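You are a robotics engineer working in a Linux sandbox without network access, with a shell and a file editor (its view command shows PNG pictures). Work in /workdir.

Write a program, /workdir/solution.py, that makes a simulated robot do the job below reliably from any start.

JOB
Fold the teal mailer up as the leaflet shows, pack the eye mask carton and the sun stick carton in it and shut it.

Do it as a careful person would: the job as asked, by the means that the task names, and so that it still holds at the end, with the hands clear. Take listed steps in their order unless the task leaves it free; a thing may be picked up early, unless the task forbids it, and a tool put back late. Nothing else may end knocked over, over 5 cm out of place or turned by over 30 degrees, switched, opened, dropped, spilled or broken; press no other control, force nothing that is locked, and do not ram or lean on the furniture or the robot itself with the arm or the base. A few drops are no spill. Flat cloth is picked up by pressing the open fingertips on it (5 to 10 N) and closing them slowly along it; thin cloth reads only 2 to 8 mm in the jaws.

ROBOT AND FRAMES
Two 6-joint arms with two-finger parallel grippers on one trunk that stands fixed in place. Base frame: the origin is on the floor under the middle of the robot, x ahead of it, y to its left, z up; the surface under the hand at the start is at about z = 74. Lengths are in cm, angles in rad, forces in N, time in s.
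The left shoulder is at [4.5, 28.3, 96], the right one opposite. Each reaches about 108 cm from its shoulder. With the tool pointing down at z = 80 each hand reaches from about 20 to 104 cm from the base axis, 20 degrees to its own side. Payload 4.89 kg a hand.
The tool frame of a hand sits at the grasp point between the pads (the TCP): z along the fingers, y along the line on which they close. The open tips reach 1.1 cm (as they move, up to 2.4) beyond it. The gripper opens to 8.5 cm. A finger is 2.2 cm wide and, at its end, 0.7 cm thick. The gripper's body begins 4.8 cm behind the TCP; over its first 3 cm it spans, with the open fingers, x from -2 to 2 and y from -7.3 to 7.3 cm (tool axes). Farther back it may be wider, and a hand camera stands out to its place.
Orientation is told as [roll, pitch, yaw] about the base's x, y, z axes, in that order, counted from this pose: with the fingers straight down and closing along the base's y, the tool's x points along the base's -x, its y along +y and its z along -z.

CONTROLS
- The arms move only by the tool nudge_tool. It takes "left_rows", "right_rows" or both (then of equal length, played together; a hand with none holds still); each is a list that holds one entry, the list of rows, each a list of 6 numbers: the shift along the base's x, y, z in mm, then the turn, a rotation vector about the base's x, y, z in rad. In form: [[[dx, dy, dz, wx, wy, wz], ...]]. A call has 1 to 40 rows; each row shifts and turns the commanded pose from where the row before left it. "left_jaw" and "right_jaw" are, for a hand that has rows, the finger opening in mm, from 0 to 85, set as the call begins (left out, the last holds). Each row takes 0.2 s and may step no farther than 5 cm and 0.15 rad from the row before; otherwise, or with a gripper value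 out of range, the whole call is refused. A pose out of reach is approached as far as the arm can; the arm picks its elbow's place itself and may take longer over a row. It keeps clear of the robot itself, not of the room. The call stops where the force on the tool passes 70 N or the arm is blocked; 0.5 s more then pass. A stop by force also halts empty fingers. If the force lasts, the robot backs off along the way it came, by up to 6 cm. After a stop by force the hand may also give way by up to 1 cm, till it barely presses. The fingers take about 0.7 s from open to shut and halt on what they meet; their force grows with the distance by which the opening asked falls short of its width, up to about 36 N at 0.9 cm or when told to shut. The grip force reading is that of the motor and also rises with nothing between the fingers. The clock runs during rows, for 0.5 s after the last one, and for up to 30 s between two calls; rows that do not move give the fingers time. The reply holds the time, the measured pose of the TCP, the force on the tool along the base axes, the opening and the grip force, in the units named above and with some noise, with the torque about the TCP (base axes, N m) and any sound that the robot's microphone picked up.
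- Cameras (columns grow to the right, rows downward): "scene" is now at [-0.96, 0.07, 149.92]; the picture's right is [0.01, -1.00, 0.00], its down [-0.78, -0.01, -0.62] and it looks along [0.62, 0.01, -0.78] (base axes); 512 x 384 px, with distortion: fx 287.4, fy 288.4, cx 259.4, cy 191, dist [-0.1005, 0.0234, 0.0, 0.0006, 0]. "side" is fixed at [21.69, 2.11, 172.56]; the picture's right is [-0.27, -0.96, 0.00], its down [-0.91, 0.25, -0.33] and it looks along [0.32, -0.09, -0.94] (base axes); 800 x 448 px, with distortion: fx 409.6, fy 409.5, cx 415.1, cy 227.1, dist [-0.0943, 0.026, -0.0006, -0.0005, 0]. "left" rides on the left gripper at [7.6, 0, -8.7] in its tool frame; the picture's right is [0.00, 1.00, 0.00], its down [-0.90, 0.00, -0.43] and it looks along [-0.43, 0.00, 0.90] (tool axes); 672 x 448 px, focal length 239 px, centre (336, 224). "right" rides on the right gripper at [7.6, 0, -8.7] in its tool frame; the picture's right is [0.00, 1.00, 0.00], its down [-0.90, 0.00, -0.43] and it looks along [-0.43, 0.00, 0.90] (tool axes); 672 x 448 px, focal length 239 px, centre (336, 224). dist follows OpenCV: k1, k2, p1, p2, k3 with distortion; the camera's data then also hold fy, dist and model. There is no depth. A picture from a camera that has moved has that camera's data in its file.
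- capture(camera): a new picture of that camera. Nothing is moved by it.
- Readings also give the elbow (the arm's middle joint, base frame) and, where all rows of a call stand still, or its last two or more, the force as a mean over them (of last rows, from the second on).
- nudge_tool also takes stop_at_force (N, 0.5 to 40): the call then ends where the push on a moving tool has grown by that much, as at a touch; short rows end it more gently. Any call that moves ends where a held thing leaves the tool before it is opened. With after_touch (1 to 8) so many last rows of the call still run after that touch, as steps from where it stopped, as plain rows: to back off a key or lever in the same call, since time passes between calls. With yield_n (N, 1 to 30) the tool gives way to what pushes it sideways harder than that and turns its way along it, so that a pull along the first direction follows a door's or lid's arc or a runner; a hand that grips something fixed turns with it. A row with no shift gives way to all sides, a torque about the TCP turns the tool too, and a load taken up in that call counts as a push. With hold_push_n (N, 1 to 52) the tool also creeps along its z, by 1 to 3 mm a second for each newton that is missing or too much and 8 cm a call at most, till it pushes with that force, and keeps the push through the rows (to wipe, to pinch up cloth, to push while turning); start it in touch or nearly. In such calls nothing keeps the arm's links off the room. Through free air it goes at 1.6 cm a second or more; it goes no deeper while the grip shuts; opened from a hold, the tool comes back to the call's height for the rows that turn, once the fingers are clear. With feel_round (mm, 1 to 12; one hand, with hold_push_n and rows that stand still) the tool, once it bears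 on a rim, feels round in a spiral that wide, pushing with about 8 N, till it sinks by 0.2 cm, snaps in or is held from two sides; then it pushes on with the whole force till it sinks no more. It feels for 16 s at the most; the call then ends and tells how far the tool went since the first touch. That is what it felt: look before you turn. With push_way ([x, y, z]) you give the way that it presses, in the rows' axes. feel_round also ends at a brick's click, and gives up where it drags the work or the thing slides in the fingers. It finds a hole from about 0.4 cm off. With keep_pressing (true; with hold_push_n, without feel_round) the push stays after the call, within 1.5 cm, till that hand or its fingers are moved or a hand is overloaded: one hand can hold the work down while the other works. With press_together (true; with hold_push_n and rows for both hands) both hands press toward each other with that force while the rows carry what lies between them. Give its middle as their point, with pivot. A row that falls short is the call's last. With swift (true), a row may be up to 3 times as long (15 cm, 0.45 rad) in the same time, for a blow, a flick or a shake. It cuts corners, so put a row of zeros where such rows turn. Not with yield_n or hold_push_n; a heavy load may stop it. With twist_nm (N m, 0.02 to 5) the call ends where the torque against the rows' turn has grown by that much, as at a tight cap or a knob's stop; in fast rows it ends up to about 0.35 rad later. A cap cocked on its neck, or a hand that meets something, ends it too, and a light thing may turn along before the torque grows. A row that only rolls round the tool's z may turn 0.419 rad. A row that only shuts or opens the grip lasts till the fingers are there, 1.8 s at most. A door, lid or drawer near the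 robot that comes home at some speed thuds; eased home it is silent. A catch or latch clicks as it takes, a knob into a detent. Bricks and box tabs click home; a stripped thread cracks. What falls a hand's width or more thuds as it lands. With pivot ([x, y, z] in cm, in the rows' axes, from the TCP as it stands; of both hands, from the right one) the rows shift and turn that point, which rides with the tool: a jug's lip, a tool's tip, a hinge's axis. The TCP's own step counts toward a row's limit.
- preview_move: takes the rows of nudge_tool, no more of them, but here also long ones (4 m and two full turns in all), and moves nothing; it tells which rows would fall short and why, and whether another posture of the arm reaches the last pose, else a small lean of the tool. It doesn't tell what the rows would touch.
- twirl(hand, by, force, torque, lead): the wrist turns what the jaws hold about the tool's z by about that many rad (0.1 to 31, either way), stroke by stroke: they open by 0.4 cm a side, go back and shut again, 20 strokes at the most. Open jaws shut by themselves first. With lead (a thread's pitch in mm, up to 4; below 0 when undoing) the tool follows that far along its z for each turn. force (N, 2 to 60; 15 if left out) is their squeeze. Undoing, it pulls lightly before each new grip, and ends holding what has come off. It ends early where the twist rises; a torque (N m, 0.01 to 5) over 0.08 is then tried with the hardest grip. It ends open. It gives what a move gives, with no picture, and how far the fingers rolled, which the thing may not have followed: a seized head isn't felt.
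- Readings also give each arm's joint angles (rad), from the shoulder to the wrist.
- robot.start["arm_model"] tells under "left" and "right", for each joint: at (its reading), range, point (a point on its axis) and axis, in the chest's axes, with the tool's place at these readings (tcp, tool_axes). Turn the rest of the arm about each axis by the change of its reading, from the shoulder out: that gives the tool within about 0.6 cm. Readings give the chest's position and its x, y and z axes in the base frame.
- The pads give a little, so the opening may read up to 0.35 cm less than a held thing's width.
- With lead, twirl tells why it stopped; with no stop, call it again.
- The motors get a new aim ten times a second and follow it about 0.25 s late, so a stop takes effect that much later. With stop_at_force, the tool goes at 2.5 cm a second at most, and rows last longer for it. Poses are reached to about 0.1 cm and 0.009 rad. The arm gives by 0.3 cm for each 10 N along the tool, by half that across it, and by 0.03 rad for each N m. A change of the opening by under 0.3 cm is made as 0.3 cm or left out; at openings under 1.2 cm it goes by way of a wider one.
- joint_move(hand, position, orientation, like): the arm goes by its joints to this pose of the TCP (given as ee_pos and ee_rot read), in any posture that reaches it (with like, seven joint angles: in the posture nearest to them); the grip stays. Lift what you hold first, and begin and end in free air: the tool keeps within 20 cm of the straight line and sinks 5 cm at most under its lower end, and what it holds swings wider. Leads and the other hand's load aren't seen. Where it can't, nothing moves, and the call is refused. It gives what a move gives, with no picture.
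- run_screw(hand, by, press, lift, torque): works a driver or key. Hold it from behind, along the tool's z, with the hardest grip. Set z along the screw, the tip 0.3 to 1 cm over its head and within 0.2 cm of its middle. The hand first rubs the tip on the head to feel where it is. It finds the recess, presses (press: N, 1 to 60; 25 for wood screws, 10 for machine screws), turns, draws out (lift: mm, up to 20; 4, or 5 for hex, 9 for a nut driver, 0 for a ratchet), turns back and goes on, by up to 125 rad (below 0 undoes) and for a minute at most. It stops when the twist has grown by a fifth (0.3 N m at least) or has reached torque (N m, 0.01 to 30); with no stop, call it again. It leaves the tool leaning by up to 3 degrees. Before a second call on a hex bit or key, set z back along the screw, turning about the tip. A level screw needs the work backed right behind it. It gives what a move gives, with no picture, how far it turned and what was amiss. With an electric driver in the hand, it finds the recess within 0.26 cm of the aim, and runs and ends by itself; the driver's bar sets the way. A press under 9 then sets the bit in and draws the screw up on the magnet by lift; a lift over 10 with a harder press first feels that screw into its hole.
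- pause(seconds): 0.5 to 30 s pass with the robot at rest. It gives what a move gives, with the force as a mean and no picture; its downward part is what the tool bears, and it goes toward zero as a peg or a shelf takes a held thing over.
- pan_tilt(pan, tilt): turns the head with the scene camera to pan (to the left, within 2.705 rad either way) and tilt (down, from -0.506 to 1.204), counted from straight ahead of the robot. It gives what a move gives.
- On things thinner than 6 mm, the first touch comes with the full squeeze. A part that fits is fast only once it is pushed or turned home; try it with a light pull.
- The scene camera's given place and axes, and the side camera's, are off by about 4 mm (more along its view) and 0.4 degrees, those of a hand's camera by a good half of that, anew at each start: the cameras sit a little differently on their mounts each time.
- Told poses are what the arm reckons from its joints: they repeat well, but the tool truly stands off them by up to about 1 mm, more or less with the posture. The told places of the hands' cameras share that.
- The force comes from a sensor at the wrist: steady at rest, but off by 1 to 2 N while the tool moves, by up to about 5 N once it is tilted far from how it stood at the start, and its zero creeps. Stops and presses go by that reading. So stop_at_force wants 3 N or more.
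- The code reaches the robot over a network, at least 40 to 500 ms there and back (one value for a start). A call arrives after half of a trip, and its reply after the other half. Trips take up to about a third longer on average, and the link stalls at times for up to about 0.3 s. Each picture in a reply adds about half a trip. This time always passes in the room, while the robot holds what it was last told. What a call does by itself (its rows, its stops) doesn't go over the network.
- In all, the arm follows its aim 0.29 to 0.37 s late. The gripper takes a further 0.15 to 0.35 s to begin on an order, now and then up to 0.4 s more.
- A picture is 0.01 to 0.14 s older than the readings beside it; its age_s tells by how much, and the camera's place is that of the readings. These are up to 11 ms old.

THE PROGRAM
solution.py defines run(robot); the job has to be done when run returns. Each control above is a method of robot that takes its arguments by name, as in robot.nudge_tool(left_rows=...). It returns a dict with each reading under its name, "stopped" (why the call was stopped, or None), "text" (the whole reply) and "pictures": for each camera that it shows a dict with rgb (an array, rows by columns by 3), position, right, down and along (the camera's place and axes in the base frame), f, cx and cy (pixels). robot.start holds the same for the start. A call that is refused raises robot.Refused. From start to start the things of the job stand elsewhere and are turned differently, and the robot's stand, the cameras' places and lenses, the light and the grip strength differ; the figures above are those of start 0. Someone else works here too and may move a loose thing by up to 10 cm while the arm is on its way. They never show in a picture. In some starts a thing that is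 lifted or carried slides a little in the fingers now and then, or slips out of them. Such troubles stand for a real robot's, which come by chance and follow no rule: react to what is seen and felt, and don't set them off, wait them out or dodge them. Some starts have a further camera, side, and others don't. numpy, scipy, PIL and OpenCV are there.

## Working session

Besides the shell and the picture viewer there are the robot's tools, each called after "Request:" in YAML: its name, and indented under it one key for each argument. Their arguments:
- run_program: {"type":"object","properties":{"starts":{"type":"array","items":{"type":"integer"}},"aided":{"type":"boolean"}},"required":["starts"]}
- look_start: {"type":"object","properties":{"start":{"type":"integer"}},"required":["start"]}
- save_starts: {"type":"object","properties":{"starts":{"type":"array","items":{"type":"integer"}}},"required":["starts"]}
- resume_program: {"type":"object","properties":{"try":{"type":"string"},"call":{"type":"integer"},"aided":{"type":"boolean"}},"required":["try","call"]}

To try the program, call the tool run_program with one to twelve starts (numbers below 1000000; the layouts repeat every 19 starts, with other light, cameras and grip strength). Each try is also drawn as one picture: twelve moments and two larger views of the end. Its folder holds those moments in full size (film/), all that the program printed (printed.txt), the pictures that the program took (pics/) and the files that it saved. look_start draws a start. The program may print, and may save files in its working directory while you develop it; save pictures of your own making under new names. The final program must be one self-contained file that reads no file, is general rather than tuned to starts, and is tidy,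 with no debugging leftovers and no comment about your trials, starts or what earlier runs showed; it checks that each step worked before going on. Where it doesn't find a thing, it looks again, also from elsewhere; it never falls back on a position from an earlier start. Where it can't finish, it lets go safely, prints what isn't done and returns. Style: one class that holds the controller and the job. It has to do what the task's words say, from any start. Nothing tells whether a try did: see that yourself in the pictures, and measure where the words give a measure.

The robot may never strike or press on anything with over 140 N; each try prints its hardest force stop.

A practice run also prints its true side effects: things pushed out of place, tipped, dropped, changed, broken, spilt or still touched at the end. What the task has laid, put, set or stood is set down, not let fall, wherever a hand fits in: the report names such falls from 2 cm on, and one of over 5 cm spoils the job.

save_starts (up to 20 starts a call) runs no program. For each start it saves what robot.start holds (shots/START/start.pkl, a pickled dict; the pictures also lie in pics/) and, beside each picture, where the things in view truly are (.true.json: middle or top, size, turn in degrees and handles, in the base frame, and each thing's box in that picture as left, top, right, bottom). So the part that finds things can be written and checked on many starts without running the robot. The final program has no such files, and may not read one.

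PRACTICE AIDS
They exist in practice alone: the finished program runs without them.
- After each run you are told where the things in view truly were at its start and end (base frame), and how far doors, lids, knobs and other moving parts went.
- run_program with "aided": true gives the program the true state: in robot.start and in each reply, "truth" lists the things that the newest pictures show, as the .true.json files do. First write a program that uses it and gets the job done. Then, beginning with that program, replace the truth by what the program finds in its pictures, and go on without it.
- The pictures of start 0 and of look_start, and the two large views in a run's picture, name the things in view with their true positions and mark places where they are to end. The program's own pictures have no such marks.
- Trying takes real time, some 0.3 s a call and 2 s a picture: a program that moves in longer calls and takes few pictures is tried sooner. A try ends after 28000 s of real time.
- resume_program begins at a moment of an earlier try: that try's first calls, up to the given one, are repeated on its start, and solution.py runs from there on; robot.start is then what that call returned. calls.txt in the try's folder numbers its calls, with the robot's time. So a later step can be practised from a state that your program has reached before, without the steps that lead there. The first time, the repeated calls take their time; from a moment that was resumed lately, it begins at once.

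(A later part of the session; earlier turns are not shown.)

Request:
run_program:
  starts: [19,22,24,27,28,31,32,35,20,21]
  aided: true

```text
start 19: the program ran to its end; ended at 271 s after 132 calls; force stops 2, the hardest at 91 N; side effects: none; picture: runs/038_start19/film.png
truly, at the start (base frame, cm): teal mailer middle [68.3, 2.4, 74.1], turned 125.0 degrees; eye mask carton middle [48.5, 26.8, 74.9], turned -162.0 degrees; teal mailer inside top [68.0, 2.2, 74.3], turned 125.0 degrees; sun stick carton middle [52.6, -31.4, 74.9], turned -165.0 degrees; pink rugby ball middle [72.5, 37.0, 79.6], turned 93.0 degrees; teal mailer left lid wing middle [61.6, -15.0, 74.1], turned to 0.0 degrees (shut 90.0, open 0.0); teal mailer left back ear middle [68.5, -11.1, 74.1], turned to 0.0 degrees (shut 90.0, open 0.0); teal mailer right front ear middle [68.2, 16.0, 74.1], turned to -0.0 degrees (shut 90.0, open 0.0); teal mailer left inner wall middle [79.2, -12.9, 74.1], turned to -0.0 degrees (shut 90.0, open 0.0); teal mailer right inner wall middle [57.5, 17.8, 74.1], turned to -0.0 degrees (shut 90.0, open 0.0); teal mailer left wall top middle [77.3, -10.3, 74.1], turned to -0.0 degrees (shut 90.0, open 0.0); teal mailer right wall top middle [59.3, 15.2, 74.1], turned to -0.0 degrees (shut 90.0, open 0.0); teal mailer left outer wall middle [75.4, -7.6, 74.1], turned to -0.0 degrees (shut 90.0, open 0.0); teal mailer tuck flap middle [49.7, -10.8, 74.1], turned to -0.0 degrees (shut 90.0, open 0.0); teal mailer right outer wall middle [61.2, 12.5, 74.1], turned to -0.0 degrees (shut 90.0, open 0.0); teal mailer lid middle [55.6, -6.5, 74.1], turned to -0.0 degrees (shut 90.0, open 0.0)
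truly, at the end (base frame, cm): teal mailer middle [39.7, -0.3, 74.1], turned -87.0 degrees; eye mask carton middle [48.7, 32.5, 74.9], turned -180.0 degrees; teal mailer inside top [40.1, -0.3, 74.3], turned -87.0 degrees; sun stick carton middle [52.6, -31.4, 74.9], turned -165.0 degrees; teal mailer left back ear middle [42.6, 9.0, 77.3], turned to 84.8 degrees (shut 90.0, open 0.0); teal mailer left front ear middle [36.1, 8.8, 77.2], turned to 83.9 degrees (shut 90.0, open 0.0); teal mailer left outer wall middle [39.2, 12.0, 74.2], turned to 0.1 degrees (shut 90.0, open 0.0); teal mailer left wall top middle [39.0, 15.3, 74.2], turned to -0.8 degrees (shut 90.0, open 0.0); teal mailer right inner wall middle [40.6, -19.0, 74.2], turned to -0.0 degrees (shut 90.0, open 0.0); teal mailer left lid wing middle [45.8, 10.3, 84.7], turned to 0.0 degrees (shut 90.0, open 0.0); teal mailer left inner wall middle [38.9, 18.5, 74.2], turned to 0.7 degrees (shut 90.0, open 0.0); teal mailer back wall middle [45.1, 0.0, 77.1], turned to 80.9 degrees (shut 90.0, open 0.0); teal mailer front wall middle [34.4, -0.5, 77.0], turned to 81.5 degrees (shut 90.0, open 0.0); teal mailer right wall top middle [40.5, -15.9, 74.2], turned to -0.0 degrees (shut 90.0, open 0.0); teal mailer lid middle [46.2, 0.0, 84.7], turned to 0.9 degrees (shut 90.0, open 0.0); teal mailer right outer wall middle [40.3, -12.6, 74.2], turned to 0.1 degrees (shut 90.0, open 0.0)
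truly, parts that move: teal mailer left lid wing turns from 90 (shut) to 0 (open) degrees: 0 at the start, 0 to 0 on the way, 0 at the end; teal mailer left back ear turns from 90 (shut) to 0 (open) degrees: 0 at the start, -8.8 to 146.9 on the way, 84.8 at the end; teal mailer right front ear turns from 90 (shut) to 0 (open) degrees: -0 at the start, -8.6 to 151 on the way, 87.1 at the end; teal mailer left inner wall turns from 90 (shut) to 0 (open) degrees: -0 at the start, -0.4 to 0.9 on the way, 0.7 at the end; teal mailer right inner wall turns from 90 (shut) to 0 (open) degrees: -0 at the start, -0 to -0 on the way, -0 at the end; teal mailer left wall top turns from 90 (shut) to 0 (open) degrees: -0 at the start, -0.8 to 0.1 on the way, -0.8 at the end; teal mailer right wall top turns from 90 (shut) to 0 (open) degrees: -0 at the start, -0 to 0.1 on the way, -0 at the end; teal mailer left outer wall turns from 90 (shut) to 0 (open) degrees: -0 at the start, -0.1 to 0.2 on the way, 0.1 at the end
   call 132 STOP stopped in row 1 (right hand): the force on the tool passed its limit at 70 N (the readings are from after the

start 22: the program ran to its end; ended at 238 s after 113 calls; force stops 1, the hardest at 82 N; side effects: none; picture: runs/038_start22/film.png
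truly, at the start (base frame, cm): teal mailer middle [53.3, -21.0, 74.1], turned -67.0 degrees; eye mask carton middle [51.3, 33.3, 74.9], turned -8.0 degrees; teal mailer inside top [53.7, -20.8, 74.3], turned -67.0 degrees; sun stick carton middle [45.8, -44.2, 74.9], turned 111.0 degrees; teal mailer left back ear middle [56.1, -7.8, 74.1], turned to 0.0 degrees (shut 90.0, open 0.0); teal mailer left lid wing middle [63.6, -5.4, 74.1], turned to 0.0 degrees (shut 90.0, open 0.0); teal mailer left inner wall middle [46.0, -3.7, 74.1], turned to -0.0 degrees (shut 90.0, open 0.0); teal mailer right inner wall middle [60.6, -38.3, 74.1], turned to -0.0 degrees (shut 90.0, open 0.0); teal mailer left wall top middle [47.3, -6.6, 74.1], turned to -0.0 degrees (shut 90.0, open 0.0); teal mailer left outer wall middle [48.5, -9.7, 74.1], turned to -0.0 degrees (shut 90.0, open 0.0); teal mailer right wall top middle [59.3, -35.4, 74.1], turned to -0.0 degrees (shut 90.0, open 0.0); teal mailer right outer wall middle [58.1, -32.3, 74.1], turned to -0.0 degrees (shut 90.0, open 0.0); teal mailer right front ear middle [50.5, -34.2, 74.1], turned to -0.0 degrees (shut 90.0, open 0.0); teal mailer right back ear middle [64.7, -28.3, 74.1], turned to 0.0 degrees (shut 90.0, open 0.0); teal mailer lid middle [67.6, -15.0, 74.1], turned to -0.0 degrees (shut 90.0, open 0.0); teal mailer back wall middle [60.5, -17.9, 74.1], turned to -0.0 degrees (shut 90.0, open 0.0)
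truly, at the end (base frame, cm): teal mailer middle [40.0, -0.4, 74.1], turned -88.0 degrees; eye mask carton middle [51.3, 33.3, 74.9], turned -8.0 degrees; teal mailer inside top [40.4, -0.4, 74.3], turned -88.0 degrees; sun stick carton middle [45.8, -44.2, 74.9], turned 111.0 degrees; teal mailer tuck flap middle [47.4, -0.1, 91.9], turned to 1.0 degrees (shut 90.0, open 0.0); teal mailer left lid wing middle [46.0, 10.2, 84.7], turned to 0.0 degrees (shut 90.0, open 0.0); teal mailer lid middle [46.4, -0.1, 84.7], turned to 1.0 degrees (shut 90.0, open 0.0); teal mailer left front ear middle [36.4, 8.6, 77.2], turned to 85.4 degrees (shut 90.0, open 0.0); teal mailer left back ear middle [42.8, 8.9, 77.2], turned to 84.9 degrees (shut 90.0, open 0.0); teal mailer right lid wing middle [46.8, -10.5, 84.7], turned to 1.4 degrees (shut 90.0, open 0.0); teal mailer front wall middle [34.6, -0.6, 77.0], turned to 81.2 degrees (shut 90.0, open 0.0); teal mailer back wall middle [45.3, -0.2, 77.1], turned to 81.1 degrees (shut 90.0, open 0.0); teal mailer left outer wall middle [39.5, 11.9, 74.2], turned to 0.4 degrees (shut 90.0, open 0.0); teal mailer left wall top middle [39.3, 15.2, 74.2], turned to -0.9 degrees (shut 90.0, open 0.0); teal mailer left inner wall middle [39.2, 18.4, 74.2], turned to 0.8 degrees (shut 90.0, open 0.0); teal mailer right front ear middle [37.1, -9.7, 77.2], turned to 84.7 degrees (shut 90.0, open 0.0)
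truly, parts that move: teal mailer left back ear turns from 90 (shut) to 0 (open) degrees: 0 at the start, -9.3 to 147.5 on the way, 84.9 at the end; teal mailer left lid wing turns from 90 (shut) to 0 (open) degrees: 0 at the start, 0 to 0 on the way, 0 at the end; teal mailer left inner wall turns from 90 (shut) to 0 (open) degrees: -0 at the start, -0.3 to 1 on the way, 0.8 at the end; teal mailer right inner wall turns from 90 (shut) to 0 (open) degrees: -0 at the start, -0 to -0 on the way, -0 at the end; teal mailer left wall top turns from 90 (shut) to 0 (open) degrees: -0 at the start, -0.9 to 0.1 on the way, -0.9 at the end; teal mailer left outer wall turns from 90 (shut) to 0 (open) degrees: -0 at the start, -0.1 to 0.4 on the way, 0.4 at the end; teal mailer right wall top turns from 90 (shut) to 0 (open) degrees: -0 at the start, -0 to -0 on the way, -0 at the end; teal mailer right outer wall turns from 90 (shut) to 0 (open) degrees: -0 at the start, -0 to 0.1 on the way, 0.1 at the end
Stopped: stopped in row 17 (right hand): the force on the tool passed its limit at 82 N (the readings are from after the stop); the commanded pose is now the measured one. Not done: roll the side wall

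start 24: the program ran to its end; ended at 562 s after 246 calls; force stops 0; side effects: none; picture: runs/038_start24/film.png
truly, at the start (base frame, cm): teal mailer middle [75.2, 5.3, 74.1], turned -147.0 degrees; eye mask carton middle [64.4, 45.2, 74.9], turned 180.0 degrees; teal mailer inside top [75.5, 4.9, 74.3], turned -147.0 degrees; sun stick carton middle [63.7, -21.8, 74.9], turned 166.0 degrees; pink rugby ball middle [87.5, 42.0, 79.6], turned 93.0 degrees; teal mailer right back ear middle [70.2, -7.3, 74.1], turned to 0.0 degrees (shut 90.0, open 0.0); teal mailer right inner wall middle [59.6, -5.1, 74.1], turned to -0.0 degrees (shut 90.0, open 0.0); teal mailer right lid wing middle [75.2, -13.4, 74.1], turned to 0.0 degrees (shut 90.0, open 0.0); teal mailer right wall top middle [62.2, -3.3, 74.1], turned to -0.0 degrees (shut 90.0, open 0.0); teal mailer left front ear middle [80.3, 17.8, 74.1], turned to -0.0 degrees (shut 90.0, open 0.0); teal mailer right outer wall middle [65.0, -1.5, 74.1], turned to -0.0 degrees (shut 90.0, open 0.0); teal mailer front wall middle [70.9, 11.8, 74.1], turned to 0.0 degrees (shut 90.0, open 0.0); teal mailer right front ear middle [61.7, 5.6, 74.1], turned to -0.0 degrees (shut 90.0, open 0.0); teal mailer back wall middle [79.6, -1.3, 74.1], turned to -0.0 degrees (shut 90.0, open 0.0); teal mailer lid middle [83.8, -7.7, 74.1], turned to -0.0 degrees (shut 90.0, open 0.0); teal mailer tuck flap middle [87.8, -13.8, 74.1], turned to -0.0 degrees (shut 90.0, open 0.0)
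truly, at the end (base frame, cm): teal mailer middle [64.8, -0.5, 74.1], turned -87.0 degrees; eye mask carton middle [64.5, -0.5, 75.2], turned 93.0 degrees; teal mailer inside top [65.2, -0.5, 74.3], turned -87.0 degrees; sun stick carton middle [64.7, -1.3, 77.0], turned -87.0 degrees; teal mailer left lid wing middle [64.1, 7.5, 81.1], turned to 96.0 degrees (shut 90.0, open 0.0); teal mailer right lid wing middle [64.9, -8.4, 81.1], turned to 98.8 degrees (shut 90.0, open 0.0); teal mailer left wall top middle [64.3, 8.5, 80.1], turned to 89.2 degrees (shut 90.0, open 0.0); teal mailer right wall top middle [65.2, -9.5, 80.1], turned to 83.6 degrees (shut 90.0, open 0.0); teal mailer tuck flap middle [59.3, -0.8, 85.3], turned to 42.3 degrees (shut 90.0, open 0.0); teal mailer lid middle [65.7, -0.4, 82.8], turned to 53.2 degrees (shut 90.0, open 0.0); teal mailer left outer wall middle [64.3, 8.9, 77.1], turned to 89.5 degrees (shut 90.0, open 0.0); teal mailer left inner wall middle [64.4, 8.1, 77.2], turned to 90.1 degrees (shut 90.0, open 0.0); teal mailer left back ear middle [67.1, 8.6, 76.9], turned to 89.4 degrees (shut 90.0, open 0.0); teal mailer right back ear middle [67.9, -9.4, 76.9], turned to 89.4 degrees (shut 90.0, open 0.0); teal mailer right outer wall middle [65.2, -9.8, 77.1], turned to 89.6 degrees (shut 90.0, open 0.0); teal mailer right inner wall middle [65.2, -9.1, 77.3], turned to 95.7 degrees (shut 90.0, open 0.0)
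truly, parts that move: teal mailer right back ear turns from 90 (shut) to 0 (open) degrees: 0 at the start, -7.3 to 145.2 on the way, 89.4 at the end; teal mailer right inner wall turns from 90 (shut) to 0 (open) degrees: -0 at the start, -0 to 108.7 on the way, 95.7 at the end; teal mailer right lid wing turns from 90 (shut) to 0 (open) degrees: 0 at the start, 0 to 167.2 on the way, 98.8 at the end; teal mailer right wall top turns from 90 (shut) to 0 (open) degrees: -0 at the start, -0 to 98.9 on the way, 83.6 at the end; teal mailer left front ear turns from 90 (shut) to 0 (open) degrees: -0 at the start, -7.4 to 151 on the way, 89.4 at the end; teal mailer right outer wall turns from 90 (shut) to 0 (open) degrees: -0 at the start, -0 to 90.3 on the way, 89.6 at the end; teal mailer front wall turns from 90 (shut) to 0 (open) degrees: 0 at the start, 0 to 138.4 on the way, 90.9 at the end; teal mailer right front ear turns from 90 (shut) to 0 (open) degrees: -0 at the start, -7.4 to 147.3 on the way, 89.4 at the end
Stopped: the fold does not look as it should. Not done: shut the lid

start 27: the program ran to its end; ended at 648 s after 271 calls; force stops 0; side effects: none; picture: runs/038_start27/film.png
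truly, at the start (base frame, cm): teal mailer middle [63.5, -6.2, 74.1], turned 164.0 degrees; eye mask carton middle [52.2, 21.9, 74.9], turned -156.0 degrees; teal mailer inside top [63.4, -6.6, 74.3], turned 164.0 degrees; sun stick carton middle [75.3, -36.8, 74.9], turned -71.0 degrees; teal mailer tuck flap middle [57.1, -28.2, 74.1], turned to -0.0 degrees (shut 90.0, open 0.0); teal mailer left lid wing middle [69.1, -24.0, 74.1], turned to 0.0 degrees (shut 90.0, open 0.0); teal mailer lid middle [59.2, -21.1, 74.1], turned to -0.0 degrees (shut 90.0, open 0.0); teal mailer right front ear middle [55.0, 4.3, 74.1], turned to -0.0 degrees (shut 90.0, open 0.0); teal mailer left back ear middle [72.0, -16.7, 74.1], turned to 0.0 degrees (shut 90.0, open 0.0); teal mailer back wall middle [61.3, -13.8, 74.1], turned to -0.0 degrees (shut 90.0, open 0.0); teal mailer right lid wing middle [49.2, -18.2, 74.1], turned to 0.0 degrees (shut 90.0, open 0.0); teal mailer right wall top middle [48.5, -1.9, 74.1], turned to -0.0 degrees (shut 90.0, open 0.0); teal mailer right inner wall middle [45.5, -1.0, 74.1], turned to -0.0 degrees (shut 90.0, open 0.0); teal mailer right outer wall middle [51.7, -2.8, 74.1], turned to -0.0 degrees (shut 90.0, open 0.0); teal mailer front wall middle [65.7, 1.3, 74.1], turned to 0.0 degrees (shut 90.0, open 0.0); teal mailer right back ear middle [50.7, -10.5, 74.1], turned to 0.0 degrees (shut 90.0, open 0.0)
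truly, at the end (base frame, cm): teal mailer middle [55.4, -0.5, 74.1], turned -87.0 degrees; eye mask carton middle [54.9, -0.3, 75.2], turned 93.0 degrees; teal mailer inside top [55.8, -0.4, 74.3], turned -87.0 degrees; sun stick carton middle [55.1, -1.3, 77.0], turned -87.0 degrees; teal mailer left lid wing middle [54.8, 7.4, 81.1], turned to 98.6 degrees (shut 90.0, open 0.0); teal mailer right lid wing middle [55.5, -8.4, 81.1], turned to 97.3 degrees (shut 90.0, open 0.0); teal mailer left wall top middle [55.0, 8.5, 80.0], turned to 94.6 degrees (shut 90.0, open 0.0); teal mailer right wall top middle [55.8, -9.5, 80.1], turned to 87.1 degrees (shut 90.0, open 0.0); teal mailer tuck flap middle [49.9, -0.7, 85.3], turned to 42.2 degrees (shut 90.0, open 0.0); teal mailer lid middle [56.4, -0.4, 82.8], turned to 53.2 degrees (shut 90.0, open 0.0); teal mailer left outer wall middle [55.0, 8.9, 77.1], turned to 89.6 degrees (shut 90.0, open 0.0); teal mailer left back ear middle [57.7, 8.7, 76.9], turned to 89.4 degrees (shut 90.0, open 0.0); teal mailer left inner wall middle [55.1, 8.2, 77.1], turned to 84.7 degrees (shut 90.0, open 0.0); teal mailer right back ear middle [58.5, -9.3, 76.9], turned to 89.4 degrees (shut 90.0, open 0.0); teal mailer right outer wall middle [55.9, -9.8, 77.1], turned to 89.5 degrees (shut 90.0, open 0.0); teal mailer right inner wall middle [55.8, -9.1, 77.2], turned to 92.2 degrees (shut 90.0, open 0.0)
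truly, parts that move: teal mailer tuck flap turns from 90 (shut) to 0 (open) degrees: -0 at the start, -0 to 64.1 on the way, 42.2 at the end; teal mailer left lid wing turns from 90 (shut) to 0 (open) degrees: 0 at the start, 0 to 166.6 on the way, 98.6 at the end; teal mailer lid turns from 90 (shut) to 0 (open) degrees: -0 at the start, -35.3 to 87.2 on the way, 53.2 at the end; teal mailer right front ear turns from 90 (shut) to 0 (open) degrees: -0 at the start, -8.5 to 149.3 on the way, 89.4 at the end; teal mailer left back ear turns from 90 (shut) to 0 (open) degrees: 0 at the start, -8.9 to 144.3 on the way, 89.4 at the end; teal mailer back wall turns from 90 (shut) to 0 (open) degrees: -0 at the start, -0 to 140.5 on the way, 91.2 at the end; teal mailer right lid wing turns from 90 (shut) to 0 (open) degrees: 0 at the start, 0 to 164.5 on the way, 97.3 at the end; teal mailer right wall top turns from 90 (shut) to 0 (open) degrees: -0 at the start, -0 to 98.9 on the way, 87.1 at the end
Stopped: the fold does not look as it should. Not done: shut the lid

start 28: the program ran to its end; ended at 513 s after 216 calls; force stops 0; side effects: none; picture: runs/038_start28/film.png
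truly, at the start (base frame, cm): teal mailer middle [72.7, -9.8, 74.1], turned -108.0 degrees; eye mask carton middle [73.1, 42.1, 74.9], turned 43.0 degrees; teal mailer inside top [73.0, -9.9, 74.3], turned -108.0 degrees; sun stick carton middle [81.5, -34.3, 74.9], turned 25.0 degrees; teal mailer right front ear middle [61.9, -18.0, 74.1], turned to -0.0 degrees (shut 90.0, open 0.0); teal mailer right inner wall middle [66.9, -27.7, 74.1], turned to -0.0 degrees (shut 90.0, open 0.0); teal mailer right wall top middle [67.9, -24.7, 74.1], turned to -0.0 degrees (shut 90.0, open 0.0); teal mailer right outer wall middle [68.9, -21.5, 74.1], turned to -0.0 degrees (shut 90.0, open 0.0); teal mailer front wall middle [65.2, -7.4, 74.1], turned to 0.0 degrees (shut 90.0, open 0.0); teal mailer left front ear middle [68.7, 3.1, 74.1], turned to -0.0 degrees (shut 90.0, open 0.0); teal mailer right back ear middle [76.6, -22.8, 74.1], turned to 0.0 degrees (shut 90.0, open 0.0); teal mailer left inner wall middle [78.4, 8.1, 74.1], turned to -0.0 degrees (shut 90.0, open 0.0); teal mailer left wall top middle [77.4, 5.0, 74.1], turned to -0.0 degrees (shut 90.0, open 0.0); teal mailer left outer wall middle [76.4, 1.9, 74.1], turned to -0.0 degrees (shut 90.0, open 0.0); teal mailer back wall middle [80.2, -12.2, 74.1], turned to -0.0 degrees (shut 90.0, open 0.0); teal mailer right lid wing middle [84.3, -24.4, 74.1], turned to 0.0 degrees (shut 90.0, open 0.0)
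truly, at the end (base frame, cm): teal mailer middle [64.8, 0.1, 74.1], turned -88.0 degrees; eye mask carton middle [64.4, 0.4, 75.2], turned 92.0 degrees; teal mailer inside top [65.2, 0.2, 74.3], turned -88.0 degrees; sun stick carton middle [64.8, -0.4, 77.0], turned 92.0 degrees; teal mailer left wall top middle [64.5, 9.2, 80.1], turned to 84.0 degrees (shut 90.0, open 0.0); teal mailer right wall top middle [65.1, -8.9, 80.1], turned to 83.0 degrees (shut 90.0, open 0.0); teal mailer left lid wing middle [64.7, 8.1, 77.7], turned to 96.3 degrees (shut 90.0, open 0.0); teal mailer left outer wall middle [64.5, 9.5, 77.1], turned to 89.6 degrees (shut 90.0, open 0.0); teal mailer left back ear middle [67.2, 9.2, 76.9], turned to 89.4 degrees (shut 90.0, open 0.0); teal mailer left inner wall middle [64.5, 8.8, 77.3], turned to 95.2 degrees (shut 90.0, open 0.0); teal mailer right back ear middle [67.8, -8.8, 76.9], turned to 89.4 degrees (shut 90.0, open 0.0); teal mailer right lid wing middle [65.2, -7.7, 77.7], turned to 98.9 degrees (shut 90.0, open 0.0); teal mailer right outer wall middle [65.1, -9.2, 77.1], turned to 89.6 degrees (shut 90.0, open 0.0); teal mailer left front ear middle [61.7, 9.1, 77.0], turned to 89.4 degrees (shut 90.0, open 0.0); teal mailer right inner wall middle [65.1, -8.5, 77.3], turned to 96.2 degrees (shut 90.0, open 0.0); teal mailer lid middle [64.8, 0.1, 79.8], turned to 91.5 degrees (shut 90.0, open 0.0)
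truly, parts that move: teal mailer right front ear turns from 90 (shut) to 0 (open) degrees: -0 at the start, -6.6 to 148.5 on the way, 89.4 at the end; teal mailer right inner wall turns from 90 (shut) to 0 (open) degrees: -0 at the start, -0 to 109.5 on the way, 96.2 at the end; teal mailer right wall top turns from 90 (shut) to 0 (open) degrees: -0 at the start, -0 to 98.8 on the way, 83 at the end; teal mailer right outer wall turns from 90 (shut) to 0 (open) degrees: -0 at the start, -0 to 90.4 on the way, 89.6 at the end; teal mailer front wall turns from 90 (shut) to 0 (open) degrees: 0 at the start, 0 to 138 on the way, 89.2 at the end; teal mailer left front ear turns from 90 (shut) to 0 (open) degrees: -0 at the start, -6.6 to 147.7 on the way, 89.4 at the end; teal mailer right back ear turns from 90 (shut) to 0 (open) degrees: 0 at the start, -7.5 to 146.2 on the way, 89.4 at the end; teal mailer left inner wall turns from 90 (shut) to 0 (open) degrees: -0 at the start, -0.2 to 108 on the way, 95.2 at the end
The mailer is folded, packed and shut.

start 31: the program ran to its end; ended at 581 s after 248 calls; force stops 0; side effects: none; picture: runs/038_start31/film.png
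truly, at the start (base frame, cm): teal mailer middle [71.8, -4.5, 74.1], turned 169.0 degrees; eye mask carton middle [63.0, 34.2, 74.9], turned 137.0 degrees; teal mailer inside top [71.7, -4.9, 74.3], turned 169.0 degrees; sun stick carton middle [81.1, -37.5, 74.9], turned -47.0 degrees; teal mailer right lid wing middle [58.8, -17.9, 74.1], turned to 0.0 degrees (shut 90.0, open 0.0); teal mailer right back ear middle [59.5, -10.0, 74.1], turned to 0.0 degrees (shut 90.0, open 0.0); teal mailer right front ear middle [62.3, 5.1, 74.1], turned to -0.0 degrees (shut 90.0, open 0.0); teal mailer tuck flap middle [67.6, -27.0, 74.1], turned to -0.0 degrees (shut 90.0, open 0.0); teal mailer lid middle [68.9, -19.8, 74.1], turned to -0.0 degrees (shut 90.0, open 0.0); teal mailer right wall top middle [56.5, -1.6, 74.1], turned to -0.0 degrees (shut 90.0, open 0.0); teal mailer right inner wall middle [53.4, -1.0, 74.1], turned to -0.0 degrees (shut 90.0, open 0.0); teal mailer right outer wall middle [59.7, -2.2, 74.1], turned to -0.0 degrees (shut 90.0, open 0.0); teal mailer back wall middle [70.4, -12.2, 74.1], turned to -0.0 degrees (shut 90.0, open 0.0); teal mailer front wall middle [73.3, 3.2, 74.1], turned to 0.0 degrees (shut 90.0, open 0.0); teal mailer left lid wing middle [79.1, -21.7, 74.1], turned to 0.0 degrees (shut 90.0, open 0.0); pink rugby ball middle [87.5, 37.0, 79.6], turned 93.0 degrees
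truly, at the end (base frame, cm): teal mailer middle [65.3, -0.6, 74.1], turned -88.0 degrees; eye mask carton middle [64.9, -0.2, 75.2], turned 92.0 degrees; teal mailer inside top [65.7, -0.6, 74.3], turned -88.0 degrees; sun stick carton middle [65.2, -0.6, 77.0], turned -87.0 degrees; teal mailer left lid wing middle [64.7, 7.3, 81.1], turned to 97.3 degrees (shut 90.0, open 0.0); teal mailer right lid wing middle [65.3, -8.6, 81.1], turned to 96.6 degrees (shut 90.0, open 0.0); teal mailer left wall top middle [64.9, 8.4, 80.1], turned to 88.6 degrees (shut 90.0, open 0.0); teal mailer right wall top middle [65.6, -9.6, 80.1], turned to 83.6 degrees (shut 90.0, open 0.0); teal mailer tuck flap middle [59.8, -0.8, 85.2], turned to 44.3 degrees (shut 90.0, open 0.0); teal mailer lid middle [66.2, -0.6, 82.8], turned to 53.0 degrees (shut 90.0, open 0.0); teal mailer left outer wall middle [64.9, 8.8, 77.1], turned to 89.5 degrees (shut 90.0, open 0.0); teal mailer left inner wall middle [65.0, 8.0, 77.2], turned to 90.7 degrees (shut 90.0, open 0.0); teal mailer left back ear middle [67.6, 8.5, 76.9], turned to 89.4 degrees (shut 90.0, open 0.0); teal mailer right back ear middle [68.3, -9.5, 76.9], turned to 89.4 degrees (shut 90.0, open 0.0); teal mailer right outer wall middle [65.6, -9.9, 77.1], turned to 89.6 degrees (shut 90.0, open 0.0); teal mailer right inner wall middle [65.6, -9.2, 77.3], turned to 95.6 degrees (shut 90.0, open 0.0)
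truly, parts that move: teal mailer right lid wing turns from 90 (shut) to 0 (open) degrees: 0 at the start, 0 to 163.3 on the way, 96.6 at the end; teal mailer right back ear turns from 90 (shut) to 0 (open) degrees: 0 at the start, -6.7 to 147.9 on the way, 89.4 at the end; teal mailer right front ear turns from 90 (shut) to 0 (open) degrees: -0 at the start, -6.9 to 149.2 on the way, 89.4 at the end; teal mailer tuck flap turns from 90 (shut) to 0 (open) degrees: -0 at the start, -0 to 69 on the way, 44.3 at the end; teal mailer lid turns from 90 (shut) to 0 (open) degrees: -0 at the start, -34.9 to 86.9 on the way, 53 at the end; teal mailer right wall top turns from 90 (shut) to 0 (open) degrees: -0 at the start, -0 to 99.1 on the way, 83.6 at the end; teal mailer right inner wall turns from 90 (shut) to 0 (open) degrees: -0 at the start, -0 to 108.6 on the way, 95.6 at the end; teal mailer right outer wall turns from 90 (shut) to 0 (open) degrees: -0 at the start, -0 to 90.4 on the way, 89.6 at the end
Stopped: the fold does not look as it should. Not done: shut the lid

start 32: the program ran to its end; ended at 508 s after 250 calls; force stops 0; side effects: none; picture: runs/038_start32/film.png
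truly, at the start (base frame, cm): teal mailer middle [51.2, -19.4, 74.1], turned -92.0 degrees; eye mask carton middle [49.0, 17.3, 74.9], turned -15.0 degrees; teal mailer inside top [51.6, -19.4, 74.3], turned -92.0 degrees; sun stick carton middle [57.0, -57.5, 74.9], turned -48.0 degrees; pink rugby ball middle [72.5, 27.0, 79.6], turned 93.0 degrees; teal mailer left inner wall middle [51.7, -0.6, 74.1], turned to -0.0 degrees (shut 90.0, open 0.0); teal mailer left back ear middle [59.2, -8.5, 74.1], turned to 0.0 degrees (shut 90.0, open 0.0); teal mailer left wall top middle [51.6, -3.8, 74.1], turned to -0.0 degrees (shut 90.0, open 0.0); teal mailer left lid wing middle [67.0, -9.5, 74.1], turned to 0.0 degrees (shut 90.0, open 0.0); teal mailer left outer wall middle [51.5, -7.1, 74.1], turned to -0.0 degrees (shut 90.0, open 0.0); teal mailer right inner wall middle [50.7, -38.2, 74.1], turned to -0.0 degrees (shut 90.0, open 0.0); teal mailer right wall top middle [50.8, -35.0, 74.1], turned to -0.0 degrees (shut 90.0, open 0.0); teal mailer left front ear middle [43.8, -8.1, 74.1], turned to -0.0 degrees (shut 90.0, open 0.0); teal mailer right front ear middle [43.2, -30.3, 74.1], turned to -0.0 degrees (shut 90.0, open 0.0); teal mailer right outer wall middle [50.9, -31.7, 74.1], turned to -0.0 degrees (shut 90.0, open 0.0); teal mailer lid middle [66.7, -19.8, 74.1], turned to -0.0 degrees (shut 90.0, open 0.0)
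truly, at the end (base frame, cm): teal mailer middle [47.3, 0.0, 74.1], turned -89.0 degrees; eye mask carton middle [47.1, 0.4, 75.2], turned -90.0 degrees; teal mailer inside top [47.7, 0.0, 74.3], turned -89.0 degrees; sun stick carton middle [47.3, -0.6, 77.0], turned -89.0 degrees; teal mailer left wall top middle [47.2, 9.0, 80.0], turned to 93.0 degrees (shut 90.0, open 0.0); teal mailer right wall top middle [47.4, -9.1, 80.1], turned to 82.7 degrees (shut 90.0, open 0.0); teal mailer left lid wing middle [47.4, 7.9, 77.7], turned to 96.3 degrees (shut 90.0, open 0.0); teal mailer left outer wall middle [47.2, 9.3, 77.1], turned to 89.5 degrees (shut 90.0, open 0.0); teal mailer left back ear middle [49.9, 9.0, 76.9], turned to 89.4 degrees (shut 90.0, open 0.0); teal mailer left inner wall middle [47.2, 8.6, 77.1], turned to 86.3 degrees (shut 90.0, open 0.0); teal mailer right back ear middle [50.1, -9.0, 76.9], turned to 89.4 degrees (shut 90.0, open 0.0); teal mailer right lid wing middle [47.6, -8.0, 77.7], turned to 97.3 degrees (shut 90.0, open 0.0); teal mailer left front ear middle [44.4, 8.9, 77.0], turned to 89.4 degrees (shut 90.0, open 0.0); teal mailer right outer wall middle [47.4, -9.4, 77.1], turned to 89.6 degrees (shut 90.0, open 0.0); teal mailer right inner wall middle [47.4, -8.7, 77.3], turned to 96.5 degrees (shut 90.0, open 0.0); teal mailer lid middle [47.3, 0.0, 79.8], turned to 91.5 degrees (shut 90.0, open 0.0)
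truly, parts that move: teal mailer left inner wall turns from 90 (shut) to 0 (open) degrees: -0 at the start, -0.2 to 108.8 on the way, 86.3 at the end; teal mailer left back ear turns from 90 (shut) to 0 (open) degrees: 0 at the start, -8 to 143.6 on the way, 89.4 at the end; teal mailer left wall top turns from 90 (shut) to 0 (open) degrees: -0 at the start, -0.9 to 98.9 on the way, 93 at the end; teal mailer left lid wing turns from 90 (shut) to 0 (open) degrees: 0 at the start, 0 to 163.2 on the way, 96.3 at the end; teal mailer left outer wall turns from 90 (shut) to 0 (open) degrees: -0 at the start, -0.1 to 90.4 on the way, 89.5 at the end; teal mailer right inner wall turns from 90 (shut) to 0 (open) degrees: -0 at the start, -0 to 109.7 on the way, 96.5 at the end; teal mailer right wall top turns from 90 (shut) to 0 (open) degrees: -0 at the start, -0 to 98.9 on the way, 82.7 at the end; teal mailer left front ear turns from 90 (shut) to 0 (open) degrees: -0 at the start, -9.3 to 148.4 on the way, 89.4 at the end
The mailer is folded, packed and shut.

start 35: the program ran to its end; ended at 515 s after 235 calls; force stops 0; side effects: none; picture: runs/038_start35/film.png
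truly, at the start (base frame, cm): teal mailer middle [72.7, -27.8, 74.1], turned -26.0 degrees; eye mask carton middle [71.6, 14.6, 74.9], turned 73.0 degrees; teal mailer inside top [72.9, -27.4, 74.3], turned -26.0 degrees; sun stick carton middle [64.9, -45.6, 74.9], turned 39.0 degrees; teal mailer left front ear middle [59.3, -29.8, 74.1], turned to -0.0 degrees (shut 90.0, open 0.0); teal mailer left lid wing middle [70.2, -9.3, 74.1], turned to 0.0 degrees (shut 90.0, open 0.0); teal mailer left back ear middle [66.1, -16.0, 74.1], turned to 0.0 degrees (shut 90.0, open 0.0); teal mailer left inner wall middle [55.8, -19.5, 74.1], turned to -0.0 degrees (shut 90.0, open 0.0); teal mailer left wall top middle [58.7, -20.9, 74.1], turned to -0.0 degrees (shut 90.0, open 0.0); teal mailer left outer wall middle [61.7, -22.4, 74.1], turned to -0.0 degrees (shut 90.0, open 0.0); teal mailer front wall middle [69.3, -34.8, 74.1], turned to 0.0 degrees (shut 90.0, open 0.0); teal mailer tuck flap middle [82.8, -7.3, 74.1], turned to -0.0 degrees (shut 90.0, open 0.0); teal mailer lid middle [79.5, -13.8, 74.1], turned to -0.0 degrees (shut 90.0, open 0.0); teal mailer back wall middle [76.2, -20.7, 74.1], turned to -0.0 degrees (shut 90.0, open 0.0); teal mailer right front ear middle [79.3, -39.6, 74.1], turned to -0.0 degrees (shut 90.0, open 0.0)
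truly, at the end (base frame, cm): teal mailer middle [62.4, -0.1, 74.1], turned -88.0 degrees; eye mask carton middle [61.9, 0.3, 75.2], turned 92.0 degrees; sun stick carton middle [62.2, -0.4, 77.0], turned 92.0 degrees; teal mailer left wall top middle [62.1, 9.0, 80.0], turned to 94.7 degrees (shut 90.0, open 0.0); teal mailer right wall top middle [62.8, -9.1, 80.1], turned to 83.9 degrees (shut 90.0, open 0.0); teal mailer left lid wing middle [62.3, 7.9, 77.7], turned to 97.0 degrees (shut 90.0, open 0.0); teal mailer left outer wall middle [62.1, 9.3, 77.1], turned to 89.6 degrees (shut 90.0, open 0.0); teal mailer left back ear middle [64.8, 9.1, 76.9], turned to 89.4 degrees (shut 90.0, open 0.0); teal mailer left inner wall middle [62.1, 8.6, 77.1], turned to 84.6 degrees (shut 90.0, open 0.0); teal mailer right back ear middle [65.5, -9.0, 76.9], turned to 89.4 degrees (shut 90.0, open 0.0); teal mailer right lid wing middle [62.9, -8.0, 77.7], turned to 97.4 degrees (shut 90.0, open 0.0); teal mailer right outer wall middle [62.8, -9.4, 77.1], turned to 89.6 degrees (shut 90.0, open 0.0); teal mailer left front ear middle [59.3, 8.8, 77.0], turned to 89.4 degrees (shut 90.0, open 0.0); teal mailer right inner wall middle [62.7, -8.7, 77.3], turned to 95.4 degrees (shut 90.0, open 0.0); teal mailer lid middle [62.4, -0.1, 79.8], turned to 91.5 degrees (shut 90.0, open 0.0); teal mailer right front ear middle [60.0, -9.2, 77.0], turned to 89.4 degrees (shut 90.0, open 0.0)
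truly, parts that move: teal mailer left front ear turns from 90 (shut) to 0 (open) degrees: -0 at the start, -8.2 to 148.3 on the way, 89.4 at the end; teal mailer left lid wing turns from 90 (shut) to 0 (open) degrees: 0 at the start, 0 to 163.9 on the way, 97 at the end; teal mailer left back ear turns from 90 (shut) to 0 (open) degrees: 0 at the start, -7.6 to 148.2 on the way, 89.4 at the end; teal mailer left inner wall turns from 90 (shut) to 0 (open) degrees: -0 at the start, -0.2 to 108.6 on the way, 84.6 at the end; teal mailer left wall top turns from 90 (shut) to 0 (open) degrees: -0 at the start, -0.9 to 99 on the way, 94.7 at the end; teal mailer left outer wall turns from 90 (shut) to 0 (open) degrees: -0 at the start, -0 to 90.4 on the way, 89.6 at the end; teal mailer front wall turns from 90 (shut) to 0 (open) degrees: 0 at the start, 0 to 138.8 on the way, 89.1 at the end; teal mailer tuck flap turns from 90 (shut) to 0 (open) degrees: -0 at the start, -0 to 104.5 on the way, 88 at the end
The mailer is folded, packed and shut.

start 20: the program ran to its end; ended at 253 s after 126 calls; force stops 1, the hardest at 70 N; side effects: none; picture: runs/038_start20/film.png
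truly, at the start (base frame, cm): teal mailer middle [71.2, 5.0, 74.1], turned -137.0 degrees; eye mask carton middle [59.2, 28.2, 74.9], turned -80.0 degrees; teal mailer inside top [71.5, 4.7, 74.3], turned -137.0 degrees; sun stick carton middle [77.7, -28.8, 74.9], turned 35.0 degrees; pink rugby ball middle [82.5, 42.0, 79.6], turned 93.0 degrees; teal mailer left front ear middle [74.1, 18.2, 74.1], turned to -0.0 degrees (shut 90.0, open 0.0); teal mailer front wall middle [65.9, 10.7, 74.1], turned to 0.0 degrees (shut 90.0, open 0.0); teal mailer right inner wall middle [57.6, -7.9, 74.1], turned to -0.0 degrees (shut 90.0, open 0.0); teal mailer right wall top middle [59.9, -5.7, 74.1], turned to -0.0 degrees (shut 90.0, open 0.0); teal mailer right outer wall middle [62.3, -3.4, 74.1], turned to -0.0 degrees (shut 90.0, open 0.0); teal mailer right back ear middle [68.4, -8.2, 74.1], turned to 0.0 degrees (shut 90.0, open 0.0); teal mailer left outer wall middle [80.2, 13.4, 74.1], turned to -0.0 degrees (shut 90.0, open 0.0); teal mailer right front ear middle [57.9, 3.0, 74.1], turned to -0.0 degrees (shut 90.0, open 0.0); teal mailer left wall top middle [82.6, 15.7, 74.1], turned to -0.0 degrees (shut 90.0, open 0.0); teal mailer left inner wall middle [84.9, 17.9, 74.1], turned to -0.0 degrees (shut 90.0, open 0.0); teal mailer right lid wing middle [74.4, -13.4, 74.1], turned to 0.0 degrees (shut 90.0, open 0.0)
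truly, at the end (base frame, cm): teal mailer middle [49.9, -2.4, 74.1], turned -88.0 degrees; eye mask carton middle [59.2, 28.2, 74.9], turned -80.0 degrees; teal mailer inside top [50.3, -2.4, 74.3], turned -88.0 degrees; sun stick carton middle [77.7, -28.8, 74.9], turned 35.0 degrees; teal mailer tuck flap middle [57.7, -2.1, 91.9], turned to 1.0 degrees (shut 90.0, open 0.0); teal mailer left lid wing middle [56.2, 8.2, 84.6], turned to 0.0 degrees (shut 90.0, open 0.0); teal mailer lid middle [56.6, -2.2, 84.7], turned to 1.0 degrees (shut 90.0, open 0.0); teal mailer left front ear middle [46.4, 6.7, 77.3], turned to 85.5 degrees (shut 90.0, open 0.0); teal mailer left back ear middle [52.9, 6.9, 77.3], turned to 84.3 degrees (shut 90.0, open 0.0); teal mailer right lid wing middle [56.9, -12.5, 84.6], turned to 1.4 degrees (shut 90.0, open 0.0); teal mailer front wall middle [44.6, -2.6, 77.0], turned to 80.8 degrees (shut 90.0, open 0.0); teal mailer back wall middle [55.3, -2.2, 77.1], turned to 80.1 degrees (shut 90.0, open 0.0); teal mailer left outer wall middle [49.5, 9.9, 74.2], turned to 0.3 degrees (shut 90.0, open 0.0); teal mailer left wall top middle [49.4, 13.2, 74.2], turned to -0.8 degrees (shut 90.0, open 0.0); teal mailer left inner wall middle [49.3, 16.4, 74.2], turned to 0.7 degrees (shut 90.0, open 0.0); teal mailer right front ear middle [47.0, -11.7, 77.3], turned to 83.7 degrees (shut 90.0, open 0.0)
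truly, parts that move: teal mailer left front ear turns from 90 (shut) to 0 (open) degrees: -0 at the start, -6.2 to 147.8 on the way, 85.5 at the end; teal mailer front wall turns from 90 (shut) to 0 (open) degrees: 0 at the start, 0 to 137.8 on the way, 80.8 at the end; teal mailer right inner wall turns from 90 (shut) to 0 (open) degrees: -0 at the start, -0 to -0 on the way, -0 at the end; teal mailer right wall top turns from 90 (shut) to 0 (open) degrees: -0 at the start, -0 to -0 on the way, -0 at the end; teal mailer right outer wall turns from 90 (shut) to 0 (open) degrees: -0 at the start, -0 to 0.2 on the way, 0.2 at the end; teal mailer right back ear turns from 90 (shut) to 0 (open) degrees: 0 at the start, -6.7 to 144.8 on the way, 84.2 at the end; teal mailer left outer wall turns from 90 (shut) to 0 (open) degrees: -0 at the start, -0 to 0.4 on the way, 0.3 at the end; teal mailer right front ear turns from 90 (shut) to 0 (open) degrees: -0 at the start, -6.2 to 145.8 on the way, 83.7 at the end
Stopped: stopped in row 17 (right hand): the force on the tool passed its limit at 70 N (the readings are from after the stop); the commanded pose is now the measured one. Not done: roll the side wall

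start 21: the program ran to its end; ended at 618 s after 262 calls; force stops 0; side effects: none; picture: runs/038_start21/film.png
truly, at the start (base frame, cm): teal mailer middle [58.1, -1.4, 74.1], turned -44.0 degrees; eye mask carton middle [54.2, 27.3, 74.9], turned 145.0 degrees; teal mailer inside top [58.4, -1.1, 74.3], turned -44.0 degrees; sun stick carton middle [62.9, -26.7, 74.9], turned -152.0 degrees; teal mailer left back ear middle [55.5, 11.8, 74.1], turned to 0.0 degrees (shut 90.0, open 0.0); teal mailer left lid wing middle [61.5, 16.9, 74.1], turned to 0.0 degrees (shut 90.0, open 0.0); teal mailer left wall top middle [46.9, 9.4, 74.1], turned to -0.0 degrees (shut 90.0, open 0.0); teal mailer left inner wall middle [44.6, 11.6, 74.1], turned to -0.0 degrees (shut 90.0, open 0.0); teal mailer left outer wall middle [49.3, 7.1, 74.1], turned to -0.0 degrees (shut 90.0, open 0.0); teal mailer back wall middle [63.6, 4.2, 74.1], turned to -0.0 degrees (shut 90.0, open 0.0); teal mailer lid middle [68.9, 9.8, 74.1], turned to -0.0 degrees (shut 90.0, open 0.0); teal mailer left front ear middle [44.8, 0.8, 74.1], turned to -0.0 degrees (shut 90.0, open 0.0); teal mailer right front ear middle [60.8, -14.7, 74.1], turned to -0.0 degrees (shut 90.0, open 0.0); teal mailer tuck flap middle [74.0, 15.0, 74.1], turned to -0.0 degrees (shut 90.0, open 0.0); teal mailer right inner wall middle [71.6, -14.5, 74.1], turned to -0.0 degrees (shut 90.0, open 0.0); teal mailer right wall top middle [69.3, -12.2, 74.1], turned to -0.0 degrees (shut 90.0, open 0.0)
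truly, at the end (base frame, cm): teal mailer middle [53.5, 0.1, 74.1], turned -88.0 degrees; eye mask carton middle [53.4, 0.2, 75.2], turned 93.0 degrees; teal mailer inside top [53.9, 0.1, 74.3], turned -88.0 degrees; sun stick carton middle [53.4, -0.1, 77.0], turned -87.0 degrees; teal mailer left wall top middle [53.1, 9.1, 80.1], turned to 90.1 degrees (shut 90.0, open 0.0); teal mailer right wall top middle [53.8, -8.9, 80.1], turned to 84.7 degrees (shut 90.0, open 0.0); teal mailer left lid wing middle [53.3, 7.9, 77.7], turned to 100.1 degrees (shut 90.0, open 0.0); teal mailer left outer wall middle [53.1, 9.5, 77.1], turned to 89.5 degrees (shut 90.0, open 0.0); teal mailer left back ear middle [55.8, 9.2, 76.9], turned to 89.4 degrees (shut 90.0, open 0.0); teal mailer left inner wall middle [53.1, 8.8, 77.2], turned to 89.2 degrees (shut 90.0, open 0.0); teal mailer right back ear middle [56.5, -8.8, 76.9], turned to 89.4 degrees (shut 90.0, open 0.0); teal mailer right lid wing middle [53.9, -7.7, 77.7], turned to 100.0 degrees (shut 90.0, open 0.0); teal mailer right outer wall middle [53.8, -9.2, 77.1], turned to 89.5 degrees (shut 90.0, open 0.0); teal mailer right inner wall middle [53.8, -8.5, 77.2], turned to 94.5 degrees (shut 90.0, open 0.0); teal mailer left front ear middle [50.3, 9.0, 77.0], turned to 89.4 degrees (shut 90.0, open 0.0); teal mailer lid middle [53.5, 0.1, 79.8], turned to 91.5 degrees (shut 90.0, open 0.0)
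truly, parts that move: teal mailer left back ear turns from 90 (shut) to 0 (open) degrees: 0 at the start, -8.2 to 147.1 on the way, 89.4 at the end; teal mailer left lid wing turns from 90 (shut) to 0 (open) degrees: 0 at the start, 0 to 164 on the way, 100.1 at the end; teal mailer left wall top turns from 90 (shut) to 0 (open) degrees: -0 at the start, -0.8 to 99.1 on the way, 90.1 at the end; teal mailer left inner wall turns from 90 (shut) to 0 (open) degrees: -0 at the start, -0 to 109.5 on the way, 89.2 at the end; teal mailer left outer wall turns from 90 (shut) to 0 (open) degrees: -0 at the start, -0 to 90.4 on the way, 89.5 at the end; teal mailer back wall turns from 90 (shut) to 0 (open) degrees: -0 at the start, -0 to 140.1 on the way, 91.2 at the end; teal mailer lid turns from 90 (shut) to 0 (open) degrees: -0 at the start, -39.2 to 91.5 on the way, 91.5 at the end; teal mailer left front ear turns from 90 (shut) to 0 (open) degrees: -0 at the start, -8.6 to 148.3 on the way, 89.4 at the end
The mailer is folded, packed and shut.
```

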